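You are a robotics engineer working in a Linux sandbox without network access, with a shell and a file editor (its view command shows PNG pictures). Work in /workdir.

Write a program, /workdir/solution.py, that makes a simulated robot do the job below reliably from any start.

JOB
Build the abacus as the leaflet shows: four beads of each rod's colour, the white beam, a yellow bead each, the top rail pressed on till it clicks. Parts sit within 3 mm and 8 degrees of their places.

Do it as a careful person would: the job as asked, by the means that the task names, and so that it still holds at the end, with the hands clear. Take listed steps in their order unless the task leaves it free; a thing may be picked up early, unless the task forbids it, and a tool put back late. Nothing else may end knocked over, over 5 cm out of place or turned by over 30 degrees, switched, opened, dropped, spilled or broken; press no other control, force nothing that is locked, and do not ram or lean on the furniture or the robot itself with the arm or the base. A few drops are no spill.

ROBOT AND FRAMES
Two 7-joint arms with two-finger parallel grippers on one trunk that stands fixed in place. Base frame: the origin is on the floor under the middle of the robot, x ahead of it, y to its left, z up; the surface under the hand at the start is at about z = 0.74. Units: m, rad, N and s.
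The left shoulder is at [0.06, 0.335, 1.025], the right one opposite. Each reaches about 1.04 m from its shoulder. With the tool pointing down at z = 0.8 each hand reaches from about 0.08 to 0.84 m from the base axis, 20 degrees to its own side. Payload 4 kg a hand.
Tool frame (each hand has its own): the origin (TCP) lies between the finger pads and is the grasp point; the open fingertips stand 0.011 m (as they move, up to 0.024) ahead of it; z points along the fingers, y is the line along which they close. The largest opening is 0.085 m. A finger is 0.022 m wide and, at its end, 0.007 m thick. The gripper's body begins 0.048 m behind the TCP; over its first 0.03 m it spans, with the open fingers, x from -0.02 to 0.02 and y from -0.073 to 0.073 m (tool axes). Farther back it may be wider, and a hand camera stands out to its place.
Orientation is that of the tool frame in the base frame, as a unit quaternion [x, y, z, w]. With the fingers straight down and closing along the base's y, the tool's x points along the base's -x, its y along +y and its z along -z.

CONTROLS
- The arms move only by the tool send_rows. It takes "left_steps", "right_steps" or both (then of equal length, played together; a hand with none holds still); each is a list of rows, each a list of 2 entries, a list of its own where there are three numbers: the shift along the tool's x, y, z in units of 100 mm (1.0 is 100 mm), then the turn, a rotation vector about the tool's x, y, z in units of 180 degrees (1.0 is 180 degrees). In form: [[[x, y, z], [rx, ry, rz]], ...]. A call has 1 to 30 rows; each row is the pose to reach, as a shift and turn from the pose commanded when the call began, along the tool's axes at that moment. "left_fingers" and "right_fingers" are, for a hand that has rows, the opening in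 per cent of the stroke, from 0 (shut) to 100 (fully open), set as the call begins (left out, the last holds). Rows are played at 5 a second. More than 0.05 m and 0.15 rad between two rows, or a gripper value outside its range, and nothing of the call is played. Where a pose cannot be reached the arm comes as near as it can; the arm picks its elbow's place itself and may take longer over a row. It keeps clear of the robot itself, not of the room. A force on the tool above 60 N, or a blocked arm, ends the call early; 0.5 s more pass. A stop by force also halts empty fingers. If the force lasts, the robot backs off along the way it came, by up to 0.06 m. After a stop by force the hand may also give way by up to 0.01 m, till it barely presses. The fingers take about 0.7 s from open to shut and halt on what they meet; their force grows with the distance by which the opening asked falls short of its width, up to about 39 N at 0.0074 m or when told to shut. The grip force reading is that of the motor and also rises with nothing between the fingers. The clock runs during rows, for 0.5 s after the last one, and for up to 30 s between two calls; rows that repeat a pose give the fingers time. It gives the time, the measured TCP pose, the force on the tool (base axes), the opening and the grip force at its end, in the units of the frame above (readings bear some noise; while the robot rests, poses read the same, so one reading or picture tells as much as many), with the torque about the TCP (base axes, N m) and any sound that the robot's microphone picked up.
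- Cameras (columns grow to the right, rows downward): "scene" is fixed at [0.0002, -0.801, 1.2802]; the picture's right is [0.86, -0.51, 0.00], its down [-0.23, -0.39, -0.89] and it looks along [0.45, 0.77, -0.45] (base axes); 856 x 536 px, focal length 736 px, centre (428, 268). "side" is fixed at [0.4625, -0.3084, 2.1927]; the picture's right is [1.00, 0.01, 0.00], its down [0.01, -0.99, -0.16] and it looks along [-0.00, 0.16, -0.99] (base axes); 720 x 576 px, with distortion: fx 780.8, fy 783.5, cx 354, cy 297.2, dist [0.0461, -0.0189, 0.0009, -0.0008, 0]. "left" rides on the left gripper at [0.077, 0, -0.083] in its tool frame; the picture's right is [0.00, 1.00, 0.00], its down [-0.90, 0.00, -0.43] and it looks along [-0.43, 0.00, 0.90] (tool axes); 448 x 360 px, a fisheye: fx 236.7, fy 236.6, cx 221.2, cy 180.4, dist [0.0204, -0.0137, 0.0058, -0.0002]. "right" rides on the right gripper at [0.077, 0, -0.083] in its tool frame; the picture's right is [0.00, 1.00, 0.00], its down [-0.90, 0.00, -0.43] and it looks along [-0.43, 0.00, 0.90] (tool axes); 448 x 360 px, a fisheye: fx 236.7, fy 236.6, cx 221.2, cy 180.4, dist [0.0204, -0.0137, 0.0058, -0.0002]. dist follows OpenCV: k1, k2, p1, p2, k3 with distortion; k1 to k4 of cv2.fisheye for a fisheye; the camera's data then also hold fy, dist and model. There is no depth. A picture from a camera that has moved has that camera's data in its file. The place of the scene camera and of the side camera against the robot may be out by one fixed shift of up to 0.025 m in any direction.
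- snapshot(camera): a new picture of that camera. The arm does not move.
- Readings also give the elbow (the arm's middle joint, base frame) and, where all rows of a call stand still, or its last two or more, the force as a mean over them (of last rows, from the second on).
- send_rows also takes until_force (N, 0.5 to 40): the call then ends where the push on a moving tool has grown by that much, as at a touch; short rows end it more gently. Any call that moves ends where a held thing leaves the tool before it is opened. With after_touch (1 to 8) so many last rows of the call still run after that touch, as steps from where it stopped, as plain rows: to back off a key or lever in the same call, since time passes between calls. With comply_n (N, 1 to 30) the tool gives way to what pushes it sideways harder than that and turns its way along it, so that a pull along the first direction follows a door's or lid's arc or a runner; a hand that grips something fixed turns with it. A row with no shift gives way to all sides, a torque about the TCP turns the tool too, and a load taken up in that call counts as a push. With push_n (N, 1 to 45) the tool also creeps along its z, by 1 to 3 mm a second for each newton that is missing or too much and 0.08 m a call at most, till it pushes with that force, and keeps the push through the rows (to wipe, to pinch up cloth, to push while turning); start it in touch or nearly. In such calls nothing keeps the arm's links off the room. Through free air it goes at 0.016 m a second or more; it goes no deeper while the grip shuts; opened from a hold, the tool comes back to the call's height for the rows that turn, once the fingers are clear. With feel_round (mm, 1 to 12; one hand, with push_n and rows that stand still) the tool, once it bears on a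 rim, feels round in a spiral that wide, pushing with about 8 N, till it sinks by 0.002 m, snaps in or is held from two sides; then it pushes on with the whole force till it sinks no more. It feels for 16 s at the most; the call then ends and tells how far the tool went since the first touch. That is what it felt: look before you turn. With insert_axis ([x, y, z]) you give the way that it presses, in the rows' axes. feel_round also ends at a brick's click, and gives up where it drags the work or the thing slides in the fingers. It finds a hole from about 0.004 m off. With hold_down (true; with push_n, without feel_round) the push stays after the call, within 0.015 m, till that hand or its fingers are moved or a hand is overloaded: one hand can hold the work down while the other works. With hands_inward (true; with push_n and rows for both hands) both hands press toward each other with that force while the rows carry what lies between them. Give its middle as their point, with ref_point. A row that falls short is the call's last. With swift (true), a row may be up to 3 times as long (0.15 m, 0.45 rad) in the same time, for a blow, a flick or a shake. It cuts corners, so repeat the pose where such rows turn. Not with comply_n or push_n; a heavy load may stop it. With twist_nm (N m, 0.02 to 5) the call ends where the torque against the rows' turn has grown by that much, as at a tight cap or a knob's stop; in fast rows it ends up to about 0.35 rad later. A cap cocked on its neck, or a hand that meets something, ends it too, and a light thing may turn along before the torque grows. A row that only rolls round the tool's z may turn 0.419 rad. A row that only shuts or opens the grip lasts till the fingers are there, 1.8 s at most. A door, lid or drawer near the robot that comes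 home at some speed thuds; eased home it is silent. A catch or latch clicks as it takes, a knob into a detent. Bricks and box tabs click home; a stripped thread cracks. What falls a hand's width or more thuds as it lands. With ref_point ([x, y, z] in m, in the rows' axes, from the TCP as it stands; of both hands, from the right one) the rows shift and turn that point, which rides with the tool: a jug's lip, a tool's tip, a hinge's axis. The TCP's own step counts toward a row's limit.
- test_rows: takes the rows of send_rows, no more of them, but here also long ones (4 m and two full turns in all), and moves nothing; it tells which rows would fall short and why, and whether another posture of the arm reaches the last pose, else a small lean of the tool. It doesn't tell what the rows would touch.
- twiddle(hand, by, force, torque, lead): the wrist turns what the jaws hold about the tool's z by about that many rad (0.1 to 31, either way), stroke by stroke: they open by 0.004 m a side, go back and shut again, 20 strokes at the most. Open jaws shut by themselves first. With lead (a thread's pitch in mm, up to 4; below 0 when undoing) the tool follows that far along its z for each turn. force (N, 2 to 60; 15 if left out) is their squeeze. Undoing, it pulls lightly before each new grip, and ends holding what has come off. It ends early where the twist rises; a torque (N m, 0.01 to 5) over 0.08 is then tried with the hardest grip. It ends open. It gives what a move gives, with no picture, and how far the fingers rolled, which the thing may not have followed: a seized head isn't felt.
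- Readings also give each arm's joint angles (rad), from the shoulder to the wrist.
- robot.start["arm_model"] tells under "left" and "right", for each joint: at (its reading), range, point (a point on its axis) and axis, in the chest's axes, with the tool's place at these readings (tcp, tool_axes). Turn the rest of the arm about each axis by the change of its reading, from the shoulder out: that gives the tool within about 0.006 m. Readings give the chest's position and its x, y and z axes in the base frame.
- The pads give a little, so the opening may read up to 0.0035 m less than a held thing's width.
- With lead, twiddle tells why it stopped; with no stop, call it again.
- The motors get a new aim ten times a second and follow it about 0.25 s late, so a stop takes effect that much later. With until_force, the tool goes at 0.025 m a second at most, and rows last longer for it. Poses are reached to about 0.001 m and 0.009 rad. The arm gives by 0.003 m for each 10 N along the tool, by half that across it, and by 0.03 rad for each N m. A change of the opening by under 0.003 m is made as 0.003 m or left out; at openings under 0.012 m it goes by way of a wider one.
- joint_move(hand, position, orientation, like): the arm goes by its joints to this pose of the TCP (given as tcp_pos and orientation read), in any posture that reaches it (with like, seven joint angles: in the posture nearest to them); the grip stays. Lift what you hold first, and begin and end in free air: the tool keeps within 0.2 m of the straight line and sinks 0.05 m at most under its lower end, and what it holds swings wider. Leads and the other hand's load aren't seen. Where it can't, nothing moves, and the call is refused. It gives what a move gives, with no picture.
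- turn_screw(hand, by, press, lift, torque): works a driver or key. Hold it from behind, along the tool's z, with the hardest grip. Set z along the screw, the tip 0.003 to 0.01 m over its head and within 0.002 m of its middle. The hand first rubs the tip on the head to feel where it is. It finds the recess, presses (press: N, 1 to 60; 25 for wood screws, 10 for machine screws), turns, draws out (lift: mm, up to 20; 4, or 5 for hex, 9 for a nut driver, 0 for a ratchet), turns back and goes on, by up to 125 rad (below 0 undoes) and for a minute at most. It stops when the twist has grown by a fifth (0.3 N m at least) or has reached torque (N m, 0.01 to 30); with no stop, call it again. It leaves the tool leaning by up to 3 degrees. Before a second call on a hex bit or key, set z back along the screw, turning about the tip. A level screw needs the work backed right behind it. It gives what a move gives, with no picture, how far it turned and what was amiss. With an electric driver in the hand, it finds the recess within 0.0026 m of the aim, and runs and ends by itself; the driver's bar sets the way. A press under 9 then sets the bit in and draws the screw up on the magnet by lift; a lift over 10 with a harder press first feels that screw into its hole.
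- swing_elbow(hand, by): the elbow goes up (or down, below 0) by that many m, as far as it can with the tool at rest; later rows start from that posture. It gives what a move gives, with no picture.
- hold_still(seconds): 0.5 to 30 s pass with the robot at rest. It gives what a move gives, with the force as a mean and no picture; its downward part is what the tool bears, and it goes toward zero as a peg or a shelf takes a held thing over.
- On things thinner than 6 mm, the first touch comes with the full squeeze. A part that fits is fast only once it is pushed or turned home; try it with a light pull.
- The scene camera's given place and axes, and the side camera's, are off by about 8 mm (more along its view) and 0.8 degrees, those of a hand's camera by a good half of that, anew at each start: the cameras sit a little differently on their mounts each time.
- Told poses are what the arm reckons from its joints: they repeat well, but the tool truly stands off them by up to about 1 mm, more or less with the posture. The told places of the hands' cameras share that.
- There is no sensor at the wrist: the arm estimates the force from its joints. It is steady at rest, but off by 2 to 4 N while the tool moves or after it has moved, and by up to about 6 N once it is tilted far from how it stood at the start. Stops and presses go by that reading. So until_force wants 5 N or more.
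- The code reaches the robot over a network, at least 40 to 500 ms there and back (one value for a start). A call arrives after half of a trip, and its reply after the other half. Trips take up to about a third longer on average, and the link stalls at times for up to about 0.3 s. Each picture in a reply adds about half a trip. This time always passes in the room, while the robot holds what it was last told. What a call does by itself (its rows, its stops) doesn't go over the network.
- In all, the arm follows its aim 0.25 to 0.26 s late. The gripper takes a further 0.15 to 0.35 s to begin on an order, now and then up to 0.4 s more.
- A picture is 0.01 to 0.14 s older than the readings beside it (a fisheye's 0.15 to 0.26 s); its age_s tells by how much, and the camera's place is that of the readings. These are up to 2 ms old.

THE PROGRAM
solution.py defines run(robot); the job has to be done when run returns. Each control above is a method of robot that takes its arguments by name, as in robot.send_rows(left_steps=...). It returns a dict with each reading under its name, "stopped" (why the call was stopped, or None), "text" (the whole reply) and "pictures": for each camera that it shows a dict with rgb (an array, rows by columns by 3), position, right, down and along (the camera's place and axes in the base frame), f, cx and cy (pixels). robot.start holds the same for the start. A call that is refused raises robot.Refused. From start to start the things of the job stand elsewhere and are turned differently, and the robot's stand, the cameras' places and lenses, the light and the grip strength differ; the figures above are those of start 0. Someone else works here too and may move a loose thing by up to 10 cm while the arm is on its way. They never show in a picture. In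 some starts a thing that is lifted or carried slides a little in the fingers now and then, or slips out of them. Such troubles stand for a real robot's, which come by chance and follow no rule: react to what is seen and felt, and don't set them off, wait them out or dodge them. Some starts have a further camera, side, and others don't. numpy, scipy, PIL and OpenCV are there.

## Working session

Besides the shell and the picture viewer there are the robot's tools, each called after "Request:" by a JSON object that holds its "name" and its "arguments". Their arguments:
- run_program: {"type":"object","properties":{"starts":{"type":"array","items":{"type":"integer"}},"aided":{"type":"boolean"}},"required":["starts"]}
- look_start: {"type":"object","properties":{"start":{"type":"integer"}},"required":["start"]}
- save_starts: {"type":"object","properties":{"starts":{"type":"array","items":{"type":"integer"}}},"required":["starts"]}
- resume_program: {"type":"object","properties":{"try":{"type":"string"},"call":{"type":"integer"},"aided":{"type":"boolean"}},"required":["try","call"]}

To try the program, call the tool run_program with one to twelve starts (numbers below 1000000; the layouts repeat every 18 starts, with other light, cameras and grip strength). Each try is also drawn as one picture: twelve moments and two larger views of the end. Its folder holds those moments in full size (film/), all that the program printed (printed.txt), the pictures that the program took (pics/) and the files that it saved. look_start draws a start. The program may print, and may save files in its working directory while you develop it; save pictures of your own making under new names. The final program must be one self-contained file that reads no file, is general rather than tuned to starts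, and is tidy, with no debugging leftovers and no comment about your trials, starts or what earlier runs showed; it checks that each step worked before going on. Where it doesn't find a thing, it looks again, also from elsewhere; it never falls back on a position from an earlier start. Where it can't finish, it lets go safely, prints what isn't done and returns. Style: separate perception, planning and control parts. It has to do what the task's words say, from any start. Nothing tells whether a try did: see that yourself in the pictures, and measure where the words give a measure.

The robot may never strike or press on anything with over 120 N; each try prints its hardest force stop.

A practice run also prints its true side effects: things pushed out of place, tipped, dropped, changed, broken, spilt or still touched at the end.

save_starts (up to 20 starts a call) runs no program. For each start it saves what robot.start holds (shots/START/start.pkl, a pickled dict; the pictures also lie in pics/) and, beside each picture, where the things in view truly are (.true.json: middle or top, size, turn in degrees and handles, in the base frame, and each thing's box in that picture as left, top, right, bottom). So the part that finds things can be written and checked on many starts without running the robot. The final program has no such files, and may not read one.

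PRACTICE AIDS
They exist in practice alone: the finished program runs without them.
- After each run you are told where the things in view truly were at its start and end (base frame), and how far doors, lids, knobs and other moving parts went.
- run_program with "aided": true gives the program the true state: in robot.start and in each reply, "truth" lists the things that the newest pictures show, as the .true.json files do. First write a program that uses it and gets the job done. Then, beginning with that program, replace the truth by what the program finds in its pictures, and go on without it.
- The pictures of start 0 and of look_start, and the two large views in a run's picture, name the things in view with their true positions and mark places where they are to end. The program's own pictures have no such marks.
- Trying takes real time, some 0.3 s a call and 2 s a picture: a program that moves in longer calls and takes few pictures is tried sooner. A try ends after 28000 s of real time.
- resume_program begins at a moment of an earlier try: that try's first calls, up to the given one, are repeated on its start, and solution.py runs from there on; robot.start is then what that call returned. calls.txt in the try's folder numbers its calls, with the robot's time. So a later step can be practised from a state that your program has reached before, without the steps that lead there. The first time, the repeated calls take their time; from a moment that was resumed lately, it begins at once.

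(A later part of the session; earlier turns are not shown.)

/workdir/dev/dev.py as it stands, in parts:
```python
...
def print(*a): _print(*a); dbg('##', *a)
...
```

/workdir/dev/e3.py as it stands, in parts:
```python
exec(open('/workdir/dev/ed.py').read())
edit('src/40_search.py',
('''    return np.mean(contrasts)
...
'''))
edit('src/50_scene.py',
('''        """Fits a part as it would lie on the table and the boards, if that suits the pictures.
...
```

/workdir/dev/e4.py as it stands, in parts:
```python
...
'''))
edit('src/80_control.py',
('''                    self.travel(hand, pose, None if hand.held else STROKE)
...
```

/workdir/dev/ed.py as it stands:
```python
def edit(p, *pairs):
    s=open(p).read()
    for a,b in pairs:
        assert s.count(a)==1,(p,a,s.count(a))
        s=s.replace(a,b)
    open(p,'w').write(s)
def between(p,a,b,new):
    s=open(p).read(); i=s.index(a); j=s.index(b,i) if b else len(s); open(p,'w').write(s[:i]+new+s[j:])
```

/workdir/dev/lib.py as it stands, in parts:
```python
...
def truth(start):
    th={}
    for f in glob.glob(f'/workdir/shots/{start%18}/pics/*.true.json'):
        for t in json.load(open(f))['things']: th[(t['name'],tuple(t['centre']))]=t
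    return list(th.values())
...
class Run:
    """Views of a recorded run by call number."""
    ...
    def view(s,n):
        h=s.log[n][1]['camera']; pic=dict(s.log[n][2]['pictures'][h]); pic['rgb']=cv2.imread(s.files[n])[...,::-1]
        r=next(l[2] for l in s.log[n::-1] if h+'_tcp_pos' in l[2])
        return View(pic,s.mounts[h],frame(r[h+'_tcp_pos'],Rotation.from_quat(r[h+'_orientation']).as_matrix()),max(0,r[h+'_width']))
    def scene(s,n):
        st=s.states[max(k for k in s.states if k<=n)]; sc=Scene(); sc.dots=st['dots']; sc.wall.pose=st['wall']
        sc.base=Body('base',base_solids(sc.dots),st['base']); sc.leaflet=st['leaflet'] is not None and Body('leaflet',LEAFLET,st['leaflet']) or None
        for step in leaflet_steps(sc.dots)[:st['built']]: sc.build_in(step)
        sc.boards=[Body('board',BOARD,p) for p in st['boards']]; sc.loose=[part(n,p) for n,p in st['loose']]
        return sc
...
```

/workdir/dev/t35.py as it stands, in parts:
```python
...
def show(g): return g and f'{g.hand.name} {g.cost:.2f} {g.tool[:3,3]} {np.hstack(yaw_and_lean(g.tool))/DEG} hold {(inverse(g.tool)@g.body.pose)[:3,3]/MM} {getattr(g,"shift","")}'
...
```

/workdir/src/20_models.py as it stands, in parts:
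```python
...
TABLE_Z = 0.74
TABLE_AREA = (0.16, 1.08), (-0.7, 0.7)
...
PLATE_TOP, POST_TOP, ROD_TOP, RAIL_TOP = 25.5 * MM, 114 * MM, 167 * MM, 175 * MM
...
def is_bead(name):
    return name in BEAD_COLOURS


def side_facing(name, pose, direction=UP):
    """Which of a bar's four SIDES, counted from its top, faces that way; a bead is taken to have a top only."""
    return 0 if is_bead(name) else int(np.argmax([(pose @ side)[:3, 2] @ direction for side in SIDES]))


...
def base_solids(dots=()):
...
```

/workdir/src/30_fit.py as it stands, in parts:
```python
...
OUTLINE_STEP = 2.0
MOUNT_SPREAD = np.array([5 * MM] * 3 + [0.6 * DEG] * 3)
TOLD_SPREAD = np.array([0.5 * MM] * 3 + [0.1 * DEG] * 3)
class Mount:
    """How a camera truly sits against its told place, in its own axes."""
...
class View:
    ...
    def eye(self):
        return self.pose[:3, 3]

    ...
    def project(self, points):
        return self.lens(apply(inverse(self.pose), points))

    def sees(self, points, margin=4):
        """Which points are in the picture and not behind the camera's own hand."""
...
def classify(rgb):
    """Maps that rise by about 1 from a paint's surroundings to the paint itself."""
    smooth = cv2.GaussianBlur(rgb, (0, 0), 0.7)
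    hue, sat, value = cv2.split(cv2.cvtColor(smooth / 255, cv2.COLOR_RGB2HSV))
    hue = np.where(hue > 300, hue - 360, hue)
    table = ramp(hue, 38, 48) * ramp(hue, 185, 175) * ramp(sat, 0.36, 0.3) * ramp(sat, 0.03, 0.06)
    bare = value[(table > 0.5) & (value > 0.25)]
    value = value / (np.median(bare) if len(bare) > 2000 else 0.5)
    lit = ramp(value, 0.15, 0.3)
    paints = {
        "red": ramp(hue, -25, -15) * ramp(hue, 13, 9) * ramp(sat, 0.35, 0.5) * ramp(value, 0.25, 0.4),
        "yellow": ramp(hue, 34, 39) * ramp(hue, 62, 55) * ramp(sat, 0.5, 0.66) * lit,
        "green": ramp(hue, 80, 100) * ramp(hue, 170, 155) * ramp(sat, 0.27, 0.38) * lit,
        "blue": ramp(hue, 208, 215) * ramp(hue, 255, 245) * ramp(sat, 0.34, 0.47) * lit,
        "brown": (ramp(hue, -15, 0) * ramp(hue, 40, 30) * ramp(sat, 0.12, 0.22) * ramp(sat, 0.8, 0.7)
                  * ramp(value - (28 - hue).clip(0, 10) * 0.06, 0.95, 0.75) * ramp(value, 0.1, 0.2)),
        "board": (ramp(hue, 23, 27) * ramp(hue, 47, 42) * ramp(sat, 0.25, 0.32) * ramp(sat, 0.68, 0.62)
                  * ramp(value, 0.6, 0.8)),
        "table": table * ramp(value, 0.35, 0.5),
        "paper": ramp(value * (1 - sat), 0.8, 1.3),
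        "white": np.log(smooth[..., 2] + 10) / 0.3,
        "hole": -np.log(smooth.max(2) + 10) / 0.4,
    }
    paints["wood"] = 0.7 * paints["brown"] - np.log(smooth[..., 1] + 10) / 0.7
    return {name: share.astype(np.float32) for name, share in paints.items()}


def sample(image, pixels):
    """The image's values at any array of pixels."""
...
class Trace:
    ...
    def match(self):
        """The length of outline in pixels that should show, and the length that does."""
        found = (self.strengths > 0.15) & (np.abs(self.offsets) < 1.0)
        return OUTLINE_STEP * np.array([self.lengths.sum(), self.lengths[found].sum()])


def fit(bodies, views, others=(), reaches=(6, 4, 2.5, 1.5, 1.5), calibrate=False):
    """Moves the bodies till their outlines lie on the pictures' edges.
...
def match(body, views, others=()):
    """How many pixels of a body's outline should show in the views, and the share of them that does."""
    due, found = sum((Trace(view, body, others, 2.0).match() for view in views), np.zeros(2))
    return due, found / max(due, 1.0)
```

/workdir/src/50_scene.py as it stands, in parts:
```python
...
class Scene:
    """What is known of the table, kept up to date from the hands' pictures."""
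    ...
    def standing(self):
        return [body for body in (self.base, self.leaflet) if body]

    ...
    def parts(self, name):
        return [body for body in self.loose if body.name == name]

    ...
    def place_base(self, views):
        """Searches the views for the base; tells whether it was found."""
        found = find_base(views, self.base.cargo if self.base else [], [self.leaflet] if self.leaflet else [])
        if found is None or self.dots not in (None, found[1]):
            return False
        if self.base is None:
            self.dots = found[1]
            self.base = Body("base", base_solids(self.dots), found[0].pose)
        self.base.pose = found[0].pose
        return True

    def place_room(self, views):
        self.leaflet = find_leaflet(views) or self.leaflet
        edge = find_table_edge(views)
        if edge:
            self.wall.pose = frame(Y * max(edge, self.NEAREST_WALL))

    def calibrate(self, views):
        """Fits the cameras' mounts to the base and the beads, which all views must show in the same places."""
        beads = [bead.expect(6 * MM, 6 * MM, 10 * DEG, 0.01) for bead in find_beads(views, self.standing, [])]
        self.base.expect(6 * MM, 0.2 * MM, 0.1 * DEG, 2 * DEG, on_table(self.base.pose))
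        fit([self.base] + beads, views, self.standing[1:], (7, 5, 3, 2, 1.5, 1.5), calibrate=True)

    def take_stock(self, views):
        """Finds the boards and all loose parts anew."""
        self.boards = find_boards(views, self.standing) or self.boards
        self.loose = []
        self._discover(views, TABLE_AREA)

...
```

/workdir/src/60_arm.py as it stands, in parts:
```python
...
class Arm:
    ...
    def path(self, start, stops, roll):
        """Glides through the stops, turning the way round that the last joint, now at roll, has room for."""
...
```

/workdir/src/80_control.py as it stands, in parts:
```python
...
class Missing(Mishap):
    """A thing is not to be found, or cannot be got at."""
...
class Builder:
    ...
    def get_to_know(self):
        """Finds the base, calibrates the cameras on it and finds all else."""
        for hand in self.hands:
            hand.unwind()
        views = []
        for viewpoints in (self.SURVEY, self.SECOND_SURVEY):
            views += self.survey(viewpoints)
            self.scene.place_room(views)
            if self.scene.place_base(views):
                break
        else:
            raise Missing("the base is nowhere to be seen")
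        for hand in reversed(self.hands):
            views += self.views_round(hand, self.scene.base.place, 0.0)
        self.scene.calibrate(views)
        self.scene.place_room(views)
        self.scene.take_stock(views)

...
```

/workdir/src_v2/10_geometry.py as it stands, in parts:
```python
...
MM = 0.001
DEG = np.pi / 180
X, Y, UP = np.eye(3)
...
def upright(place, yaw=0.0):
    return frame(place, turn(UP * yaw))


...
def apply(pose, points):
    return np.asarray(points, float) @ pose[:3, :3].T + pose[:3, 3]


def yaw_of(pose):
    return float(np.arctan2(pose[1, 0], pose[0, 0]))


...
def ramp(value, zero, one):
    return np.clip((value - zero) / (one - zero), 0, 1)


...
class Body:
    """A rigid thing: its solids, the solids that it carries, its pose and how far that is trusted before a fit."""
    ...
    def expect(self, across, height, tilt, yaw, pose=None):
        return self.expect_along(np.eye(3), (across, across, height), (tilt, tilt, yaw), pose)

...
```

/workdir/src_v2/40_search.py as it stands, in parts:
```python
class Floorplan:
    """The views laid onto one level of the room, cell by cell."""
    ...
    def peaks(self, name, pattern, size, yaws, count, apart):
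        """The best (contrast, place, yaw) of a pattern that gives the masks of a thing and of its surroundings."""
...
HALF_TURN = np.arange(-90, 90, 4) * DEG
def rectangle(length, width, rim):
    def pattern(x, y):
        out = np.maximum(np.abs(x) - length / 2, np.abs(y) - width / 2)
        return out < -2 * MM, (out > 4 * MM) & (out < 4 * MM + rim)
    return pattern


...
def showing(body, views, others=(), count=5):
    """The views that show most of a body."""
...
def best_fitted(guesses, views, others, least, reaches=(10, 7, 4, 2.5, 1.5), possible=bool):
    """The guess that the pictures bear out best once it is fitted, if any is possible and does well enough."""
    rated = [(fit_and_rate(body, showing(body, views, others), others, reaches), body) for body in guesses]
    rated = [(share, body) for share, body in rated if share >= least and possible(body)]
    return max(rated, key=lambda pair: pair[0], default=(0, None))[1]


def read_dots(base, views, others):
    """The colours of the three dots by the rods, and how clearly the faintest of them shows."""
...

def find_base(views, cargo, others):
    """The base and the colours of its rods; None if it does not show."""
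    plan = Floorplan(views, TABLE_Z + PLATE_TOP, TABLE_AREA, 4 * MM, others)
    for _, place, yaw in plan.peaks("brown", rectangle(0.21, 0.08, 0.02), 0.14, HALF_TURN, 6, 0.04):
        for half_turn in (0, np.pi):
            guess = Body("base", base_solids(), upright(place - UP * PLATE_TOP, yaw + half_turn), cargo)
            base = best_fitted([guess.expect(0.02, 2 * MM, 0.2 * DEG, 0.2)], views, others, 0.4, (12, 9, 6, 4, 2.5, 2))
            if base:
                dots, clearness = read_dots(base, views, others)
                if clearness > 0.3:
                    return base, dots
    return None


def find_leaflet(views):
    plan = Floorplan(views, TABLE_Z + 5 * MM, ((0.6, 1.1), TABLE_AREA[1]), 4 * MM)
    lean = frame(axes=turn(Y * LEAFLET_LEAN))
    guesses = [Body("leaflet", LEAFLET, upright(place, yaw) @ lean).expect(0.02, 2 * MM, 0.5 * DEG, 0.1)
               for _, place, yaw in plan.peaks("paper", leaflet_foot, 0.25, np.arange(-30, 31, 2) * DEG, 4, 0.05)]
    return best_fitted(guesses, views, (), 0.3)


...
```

View /workdir/dev/a.png

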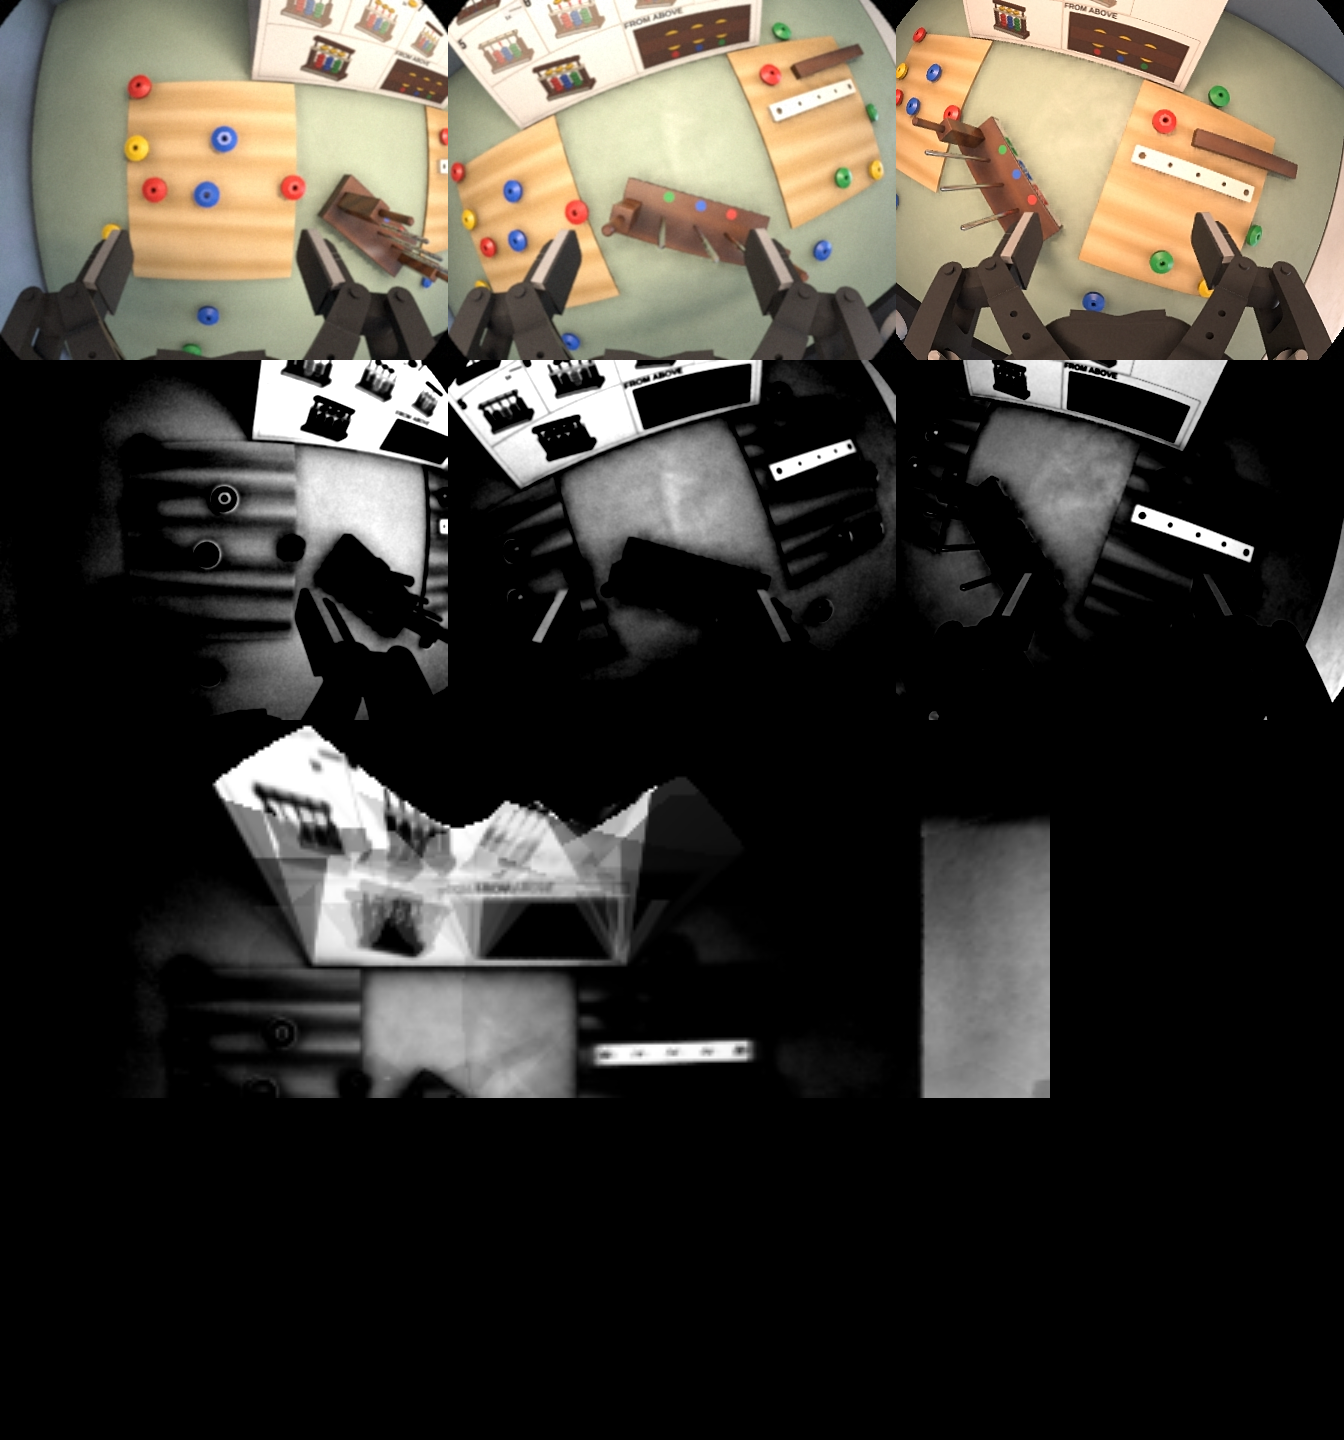

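```bash
cd /workdir && cat > dev/t39.py <<'E'
exec(open('/workdir/dev/lib.py').read())
for d in sorted(glob.glob('/workdir/runs/01[146]*')):
    r=Run(os.path.basename(d))
    if not r.states: continue
    k=[k for k in sorted(r.states) if r.states[k]['loose']][0]; sc=r.scene(k); out=[]
    for h in ('left','right'):
        T,Pp,Bm=[],[],[]
        for n in r.snaps[:12]:
            if r.log[n][1]['camera']!=h: continue
            v=r.view(n); s=cv2.GaussianBlur(v.rgb,(0,0),0.7); L=np.log(s+5); ge=L[...,1]-(L[...,0]+L[...,2])/2
            t=v.paints['table']>0.9; m=np.median(ge[t]); T.append(np.r_[m,np.percentile(ge[t&(v.paints['paper']>0.1)]-m,[2,50]) if (t&(v.paints['paper']>0.1)).sum()>200 else [np.nan]*2])
            P=apply(sc.leaflet.pose,np.array([(0,y,0.005) for y in np.arange(-0.2,0.2,0.01)])); P=P[v.sees(P)]
            if len(P)>5: Pp.append(np.median(sample(ge.astype('float32'),v.project(P)))-m)
            for b in sc.parts('beam'):
                P=apply(b.pose,np.array([(x,y,0.006) for x in np.arange(-0.09,0.09,0.01) for y in (-0.008,0.008)])); P=P[v.sees(P)]
                if len(P)>10: Bm.append(np.median(sample(ge.astype('float32'),v.project(P)))-m)
        out.append(f'{h[0]} table {np.nanmedian(T,0).round(3)} paper {np.round([min(Pp),max(Pp)],3) if Pp else None} beam {np.round([min(Bm),max(Bm)],3) if Bm else None}')
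    np.set_printoptions(precision=3); print(os.path.basename(d),*out)
E
python dev/t39.py 2>&1 | grep -v Warn | cut -c1-220
```

```text
011_start0 l table [ 0.11 -0.02 -0.  ] paper [-0.1 -0.1] beam [-0.09 -0.09] r table [ 0.12 -0.07 -0.  ] paper [-0.1 -0.1] beam [-0.09 -0.09]
011_start1 l table [ 0.087 -0.023 -0.003] paper [-0.104 -0.088] beam [-0.072 -0.072] r table [ 0.1   -0.043 -0.003] paper [-0.091 -0.087] beam [-0.073 -0.068]
011_start2 l table [ 0.097 -0.022 -0.004] paper [-0.098 -0.088] beam [-0.077 -0.077] r table [ 0.1   -0.022 -0.002] paper [-0.098 -0.094] beam [-0.079 -0.068]
011_start4 l table [ 0.089 -0.019 -0.006] paper [-0.1   -0.086] beam [-0.068 -0.068] r table [ 0.099 -0.063 -0.006] paper [-0.088 -0.084] beam [-0.071 -0.062]
014_start10 l table [ 0.093 -0.026 -0.006] paper [-0.095 -0.087] beam [-0.053 -0.053] r table [ 0.103 -0.054 -0.003] paper [-0.094 -0.089] beam [-0.075 -0.072]
014_start5 l table [ 0.112 -0.031 -0.001] paper [-0.103 -0.097] beam [-0.089 -0.089] r table [ 0.112 -0.03  -0.003] paper [-0.1   -0.096] beam [-0.09  -0.088]
014_start6 l table [ 0.115 -0.026 -0.002] paper [-0.103 -0.097] beam [-0.09 -0.09] r table [ 0.114 -0.027 -0.004] paper [-0.099 -0.096] beam [-0.091 -0.087]
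014_start7 l table [ 0.084 -0.031 -0.002] paper [-0.107 -0.094] beam [-0.073 -0.073] r table [ 0.09  -0.033 -0.004] paper [-0.098 -0.093] beam [-0.078 -0.067]
014_start8 l table [ 0.089 -0.023 -0.001] paper [-0.101 -0.091] beam [-0.084 -0.084] r table [ 0.084 -0.021 -0.002] paper [-0.097 -0.092] beam [-0.086 -0.05 ]
014_start9 l table [ 0.07  -0.018 -0.003] paper [-0.1   -0.091] beam [-0.084 -0.084] r table [ 0.101 -0.024 -0.003] paper [-0.095 -0.093] beam [-0.101 -0.085]
016_start11 l table [ 0.097 -0.02  -0.001] paper [-0.098 -0.093] beam [-0.089 -0.089] r table [ 0.106 -0.022 -0.006] paper [-0.099 -0.096] beam [-0.09  -0.085]
016_start12 l table [ 0.101 -0.019 -0.001] paper [-0.104 -0.093] beam [-0.08 -0.08] r table [ 0.115 -0.032 -0.005] paper [-0.099 -0.094] beam [-0.086 -0.077]
016_start13 l table [ 0.121 -0.033 -0.002] paper [-0.101 -0.095] beam [-0.092 -0.092] r table [ 0.103 -0.02  -0.   ] paper [-0.098 -0.092] beam [-0.095 -0.091]
016_start14 l table [ 0.095 -0.022 -0.002] paper [-0.107 -0.092] beam [-0.077 -0.077] r table [ 0.1   -0.036 -0.003] paper [-0.095 -0.091] beam [-0.077 -0.07 ]
016_start16 l table [ 0.103 -0.02  -0.004] paper [-0.096 -0.093] beam [-0.063 -0.063] r table [ 0.069 -0.023 -0.004] paper [-0.095 -0.091] beam [-0.063 -0.049]
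016_start17 l table [ 0.112 -0.034 -0.009] paper [-0.103 -0.095] beam [-0.082 -0.082] r table [ 0.117 -0.029 -0.008] paper [-0.097 -0.093] beam [-0.084 -0.075]
016_start9 l table [ 0.07  -0.018 -0.003] paper [-0.101 -0.092] beam [-0.084 -0.084] r table [ 0.101 -0.024 -0.003] paper [-0.098 -0.093] beam [-0.101 -0.085]
```

```bash
cd /workdir && python - <<'E'
import sys; sys.path.insert(0,'dev')
from ed import *
edit('src/30_fit.py',("MOUNT_SPREAD = np.array([5 * MM] * 3 + [0.6 * DEG] * 3)","MOUNT_SPREAD = np.array([4 * MM, 4 * MM, 7 * MM] + [0.6 * DEG] * 3)"),
("""    bare = value[(table > 0.5) & (value > 0.25)]
    value = value / (np.median(bare) if len(bare) > 2000 else 0.5)
""","""    greenness = np.log(smooth + 5) @ np.float32([-0.5, 1, -0.5])
    bare = (table > 0.5) & (value > 0.25)
    usual_value, usual_greenness = (np.median(value[bare]), np.median(greenness[bare])) if bare.sum() > 2000 else (0.5, 0.1)
    value = value / usual_value
"""),("""ramp(value * (1 - sat), 0.8, 1.3),""","""ramp(value * (1 - sat), 0.8, 1.3) * ramp(usual_greenness - greenness, 0.02, 0.045),"""))
between('src/40_search.py',"def find_base(","def find_leaflet(",'''def find_base(views, cargo, others, calibrate):
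    """The base and the colours of its rods; None if it does not show. With calibrate, the mounts are fitted too."""
    def forget_calibration():
        for view in views if calibrate else ():
            view.mount.pose = view.error = np.eye(4)

    plan = Floorplan(views, TABLE_Z + PLATE_TOP, TABLE_AREA, 4 * MM, others)
    for _, place, yaw in plan.peaks("brown", rectangle(0.21, 0.08, 0.02), 0.14, HALF_TURN, 8, 0.04):
        for half_turn in (0, np.pi):
            base = Body("base", base_solids(), upright(place - UP * PLATE_TOP, yaw + half_turn), cargo)
            nearest = showing(base, views, others, 8)
            fit([base.expect(0.02, MM, 0.2 * DEG, 0.2)], nearest, others, (14, 12, 9, 6, 4, 2.5, 2), calibrate)
            dots, clearness = read_dots(base, views, others)
            if match(base, nearest, others)[1] > 0.55 and clearness > 0.3:
                return base, dots
            forget_calibration()
    return None


''')
edit('src/40_search.py',("np.arange(-30, 31, 2) * DEG, 4, 0.05)]\n    return best_fitted(guesses, views, (), 0.3)","np.arange(-30, 31, 2) * DEG, 8, 0.04)]\n    return best_fitted(guesses, views, (), 0.4)"))
edit('src/50_scene.py',("""        found = find_base(views, self.base.cargo if self.base else [], [self.leaflet] if self.leaflet else [])
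""","""        first = self.base is None
        found = find_base(views, [] if first else self.base.cargo, self.standing[1:], calibrate=first)
"""),("""        if self.base is None:
            self.dots""","""        if first:
            self.dots"""))
edit('src/80_control.py',("""            self.scene.place_room(views)
            if self.scene.place_base(views):
                break
        else:
            raise Missing("the base is nowhere to be seen")
""","""            if self.scene.base or self.scene.place_base(views):
                self.scene.place_room(views)
            if self.scene.leaflet:
                break
        if self.scene.base is None:
            raise Missing("the base is nowhere to be seen")
"""))
E
cat > dev/t40.py <<'E'
"""Runs the first perception offline on recorded surveys."""
exec(open('/workdir/dev/lib.py').read())
full='full' in sys.argv
for d in sorted(glob.glob('/workdir/runs/'+sys.argv[1]+'*')):
    r=Run(os.path.basename(d)); r.mounts={'left':Mount(),'right':Mount()}; start=int(d.split('start')[1])
    views=[r.view(n) for n in r.snaps[:12]]; sc=Scene(); t=time.process_time()
    ok=sc.place_base(views)
    if not ok: print(os.path.basename(d),'NO BASE'); continue
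    sc.place_room(views); T=truth(start); tb=[x for x in T if 'base' in x['name']][0]
    L=sc.leaflet
    print(os.path.basename(d),'base',((sc.base.place[:2]-tb['centre'][:2])/MM).round(1),round(match(sc.base,showing(sc.base,views,[],8))[1],2),'leaflet',L and (L.place.round(3).tolist(),round(yaw_of(L.pose)/DEG,1),round(match(L,showing(L,views))[1],2)),'wall',sc.wall.place[1].round(3),end=' ')
    if full:
        views+=[r.view(n) for n in r.snaps[12:20]]; sc.calibrate(views); sc.place_room(views); sc.take_stock(views)
        errs=[min([np.linalg.norm(b.place-x['centre']) for b in sc.parts(x['name'].split()[0])] or [1]) for x in T if 'bead' in x['name']]
        print('beads',sum(is_bead(b.name) for b in sc.loose),'worst',round(max(errs)/MM,1),'bars',[(b.name,round(match(b,showing(b,views,sc.standing),sc.standing)[1],2),side_facing(b.name,b.pose)) for b in sc.loose if not is_bead(b.name)],'boards',len(sc.boards),end=' ')
    print(round(time.process_time()-t),'s',flush=True)
E
(python dev/t40.py '01[14]' > dev/o1.txt 2>&1 &  python dev/t40.py 016 > dev/o2.txt 2>&1; wait); cat dev/o1.txt dev/o2.txt | sed 's/np.float64//g'
```

```text
011_start0 base [0.8 1.5] 0.91 leaflet ([0.782, -0.036, 0.746], 0.1, (0.98)) wall 0.57 6 s
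011_start1 base [-0.3  0.5] 0.92 leaflet ([0.823, -0.03, 0.745], 0.1, (0.99)) wall 0.565 5 s
011_start2 base [-0.3 -1.1] 0.92 leaflet ([0.872, 0.019, 0.747], 0.1, (1.0)) wall 0.615 6 s
011_start4 base [ 0.  -0.5] 0.92 leaflet ([0.829, -0.037, 0.746], 1.0, (1.0)) wall 0.57 6 s
014_start10 base [-1.1  1.3] 0.87 leaflet ([0.775, 0.062, 0.745], 0.4, (0.99)) wall 0.67 5 s
014_start5 base [-0.4 -0.1] 0.9 leaflet ([0.835, -0.033, 0.745], 0.1, (1.0)) wall 0.565 6 s
014_start6 base [2.4 2.7] 0.85 leaflet ([0.829, 0.023, 0.749], -0.3, (0.9)) wall 0.62 6 s
014_start7 base [-0.5  1.7] 0.89 leaflet ([0.823, -0.029, 0.747], 0.2, (0.98)) wall 0.57 6 s
014_start8 base [0.2 0.5] 0.91 leaflet ([0.784, 0.037, 0.746], -0.1, (0.99)) wall 0.615 6 s
014_start9 base [ 1.8 -1.1] 0.94 leaflet ([0.825, 0.019, 0.746], -0.2, (0.98)) wall 0.55 6 s
016_start11 base [3.6 4.2] 0.86 leaflet ([0.838, 0.061, 0.748], 0.7, (0.89)) wall 0.67 5 s
016_start12 base [0.3 0.1] 0.83 leaflet ([0.774, -0.03, 0.746], -0.2, (1.0)) wall 0.57 5 s
016_start13 base [-0.4  1.6] 0.89 leaflet ([0.784, 0.063, 0.746], 0.4, (0.9)) wall 0.67 4 s
016_start14 base [0.6 1.8] 0.85 leaflet ([0.823, -0.028, 0.747], 0.2, (0.88)) wall 0.57 5 s
016_start15 base [0.8 2. ] 0.88 leaflet ([0.774, 0.071, 0.746], 0.1, (1.0)) wall 0.67 6 s
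016_start16 base [ 1.  -0.2] 0.86 leaflet ([0.778, -0.088, 0.746], 0.7, (1.0)) wall 0.55 6 s
016_start17 base [2.5 1.9] 0.83 leaflet ([0.783, 0.096, 0.748], -1.5, (0.99)) wall 0.62 4 s
016_start9 base [ 1.5 -0.5] 0.94 leaflet ([0.824, 0.019, 0.746], -0.1, (0.97)) wall 0.55 6 s
```

```bash
cd /workdir && awk '/choose_grip.*rail/{f=1} f' runs/016_start13/debug.txt | sed 's/ q \[[^]]*\] ey [-0-9.]*//' | grep -v holes_show | grep 'find_in\|check_base\|until_force\|choose\|still' | cut -c1-150 | head -42
```

```text
    choose_grip 1.1s right cost 1.38 open 0.039 rail [ 718.8 -200.1  757. ] yaw 88.0 tilt 0.0 yaw/lean [-92.   0.  12.   0.] hold [-9.8  0.  16.1] [12
    check_base 0.0s None [651.7  79.6 740.1] yaw 69.3 tilt 0.1 [104.85   0.81]
    choose_grip 0.1s right cost 1.33 open 0.039 rail [ 718.9 -199.   757. ] yaw 88.6 tilt 0.0 yaw/lean [-91.  -0.  12.   0.] hold [-9.8  0.  16.1] [12
    check_base 0.0s None [651.7  79.6 740.1] yaw 69.3 tilt 0.1 [0. 0.]
    choose_grip 0.1s right cost 1.33 open 0.039 rail [ 718.8 -199.4  757. ] yaw 88.5 tilt 0.0 yaw/lean [-92.  -0.  12.   0.] hold [-9.8 -0.  16.1] [12
[317] send_rows right 8 {'until_force': 9, 'right_fingers': 45.88235294117648} t 704.5 [0.7191, -0.1925, 0.7745] w 0.0389 F [-0.8, -0.1, 1.4] []
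    still_there 0.1s True [ 719.1 -200.   757. ] yaw 87.9 tilt 0.0 [1102.83    0.7 ]
    find_in_hand 0.9s 0.95 [-11.6  -0.7  15. ] axis [11.6 -0. ] [557.9 115.5 938.8] yaw 69.1 tilt 0.6
    check_base 0.1s True [650.   80.2 740. ] yaw 69.2 tilt 0.0 [259.44   0.66]
[324] send_rows right 12 {'until_force': 7} t 717.4 [0.6546, 0.087, 0.9319] w 0.0259 F [1.5, 0.2, 2.1] ['stopped in row 10 (right hand): the force on 
    find_in_hand 1.0s 0.94 [-11.5  -0.5  14.4] axis [11.5 -0. ] [556.3 116.4 939.3] yaw 69.0 tilt 0.3
    check_base 0.1s True [651.2  79.9 740. ] yaw 69.1 tilt 0.0 [269.31   0.58]
[329] send_rows right 12 {'until_force': 7} t 725.7 [0.655, 0.0869, 0.9331] w 0.0259 F [-0.3, -3.0, 1.2] ['stopped in row 10 (right hand): the force o
    find_in_hand 0.1s 0.95 [-11.5  -1.2  14. ] axis [12.2 -0. ] [557.3 116.3 939.5] yaw 69.1 tilt 1.0
    check_base 0.1s True [650.9  80.3 740. ] yaw 68.8 tilt 0.0 [265.27   0.56]
[334] send_rows right 12 {'until_force': 7} t 732.8 [0.6551, 0.0885, 0.9344] w 0.0259 F [0.8, 0.0, 1.8] ['stopped in row 9 (right hand): the force on 
    find_in_hand 0.8s 0.95 [-11.5  -0.7  14.5] axis [12.2 -0. ] [558.6 115.9 939.3] yaw 69.2 tilt 0.1
    check_base 0.1s True [650.8  80.4 740. ] yaw 68.6 tilt 0.0 [259.62   0.63]
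[339] send_rows right 12 {'until_force': 7} t 741.1 [0.6545, 0.0866, 0.9292] w 0.0259 F [0.4, -1.7, 1.8] ['stopped in row 11 (right hand): the force o
    find_in_hand 0.6s 0.95 [-11.4  -0.7  14.4] axis [14.1 -0. ] [557.2 116.3 939.7] yaw 69.1 tilt 1.7
    check_base 0.1s True [650.8  80.3 740. ] yaw 68.7 tilt 0.0 [260.08   0.64]
[344] send_rows right 12 {'until_force': 7} t 748.7 [0.653, 0.0873, 0.9338] w 0.0259 F [1.2, -0.3, 2.9] ['stopped in row 9 (right hand): the force on 
    find_in_hand 0.8s 0.92 [-11.5  -0.5  14.4] axis [14.1 -0. ] [557.8 116.4 939.3] yaw 68.4 tilt 0.1
    check_base 0.0s True [651.1  80.2 740. ] yaw 68.6 tilt 0.0 [258.62   0.69]
[349] send_rows right 12 {'until_force': 7} t 756.7 [0.6554, 0.086, 0.9326] w 0.0259 F [-0.4, -0.9, 2.1] ['stopped in row 10 (right hand): the force o
    find_in_hand 0.9s 0.93 [-11.7  -0.4  14. ] axis [14. -0.] [557.8 116.6 940.3] yaw 68.5 tilt 0.1
    check_base 0.1s True [651.   79.8 740. ] yaw 68.6 tilt 0.0 [255.98   0.67]
[354] send_rows right 12 {'until_force': 7} t 764.7 [0.6549, 0.0863, 0.9327] w 0.0259 F [0.0, -0.6, 2.6] ['stopped in row 10 (right hand): the force o
    find_in_hand 0.6s 0.93 [-11.5  -0.   14. ] axis [13.6 -0. ] [557.2 117.2 939.2] yaw 68.4 tilt 0.5
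    check_base 0.0s True [651.6  79.6 740. ] yaw 68.6 tilt 0.0 [258.36   0.62]
[359] send_rows right 12 {'until_force': 7} t 773.0 [0.6548, 0.0864, 0.9326] w 0.0259 F [-0.5, -1.8, 2.2] ['stopped in row 10 (right hand): the force 
    find_in_hand 1.5s 0.93 [-11.4  -0.2  14.2] axis [13.6 -0. ] [558.3 117.1 939.8] yaw 68.6 tilt 0.3
    check_base 0.1s True [650.9  80.2 740. ] yaw 68.7 tilt 0.0 [259.08   0.66]
[364] send_rows right 12 {'until_force': 7} t 781.6 [0.6544, 0.0882, 0.9343] w 0.0259 F [0.5, -1.0, 2.3] ['stopped in row 9 (right hand): the force on
    find_in_hand 0.9s 0.93 [-11.4  -0.5  14. ] axis [13.4 -0. ] [557.2 116.8 939.4] yaw 68.6 tilt 0.3
    check_base 0.1s True [650.6  80.4 740. ] yaw 68.7 tilt 0.0 [257.44   0.75]
[369] send_rows right 12 {'until_force': 7} t 790.3 [0.6546, 0.0862, 0.927] w 0.0259 F [1.1, -0.1, 0.0] ['stopped in row 12 (right hand): the force on
[370] send_rows right 4 {'until_force': 10} t 791.7 [0.6549, 0.086, 0.926] w 0.0259 F [-0.5, -0.9, 3.1] []
[374] send_rows right 19 {'until_force': 6} t 800.1 [0.6476, 0.0777, 0.9417] w 0.0 F [0.3, -1.2, 3.3] ['stopped in row 17 (right hand): the force on t
    check_base 0.1s True [651.1  80.3 739.9] yaw 69.3 tilt 0.0 [264.72   0.92]
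```

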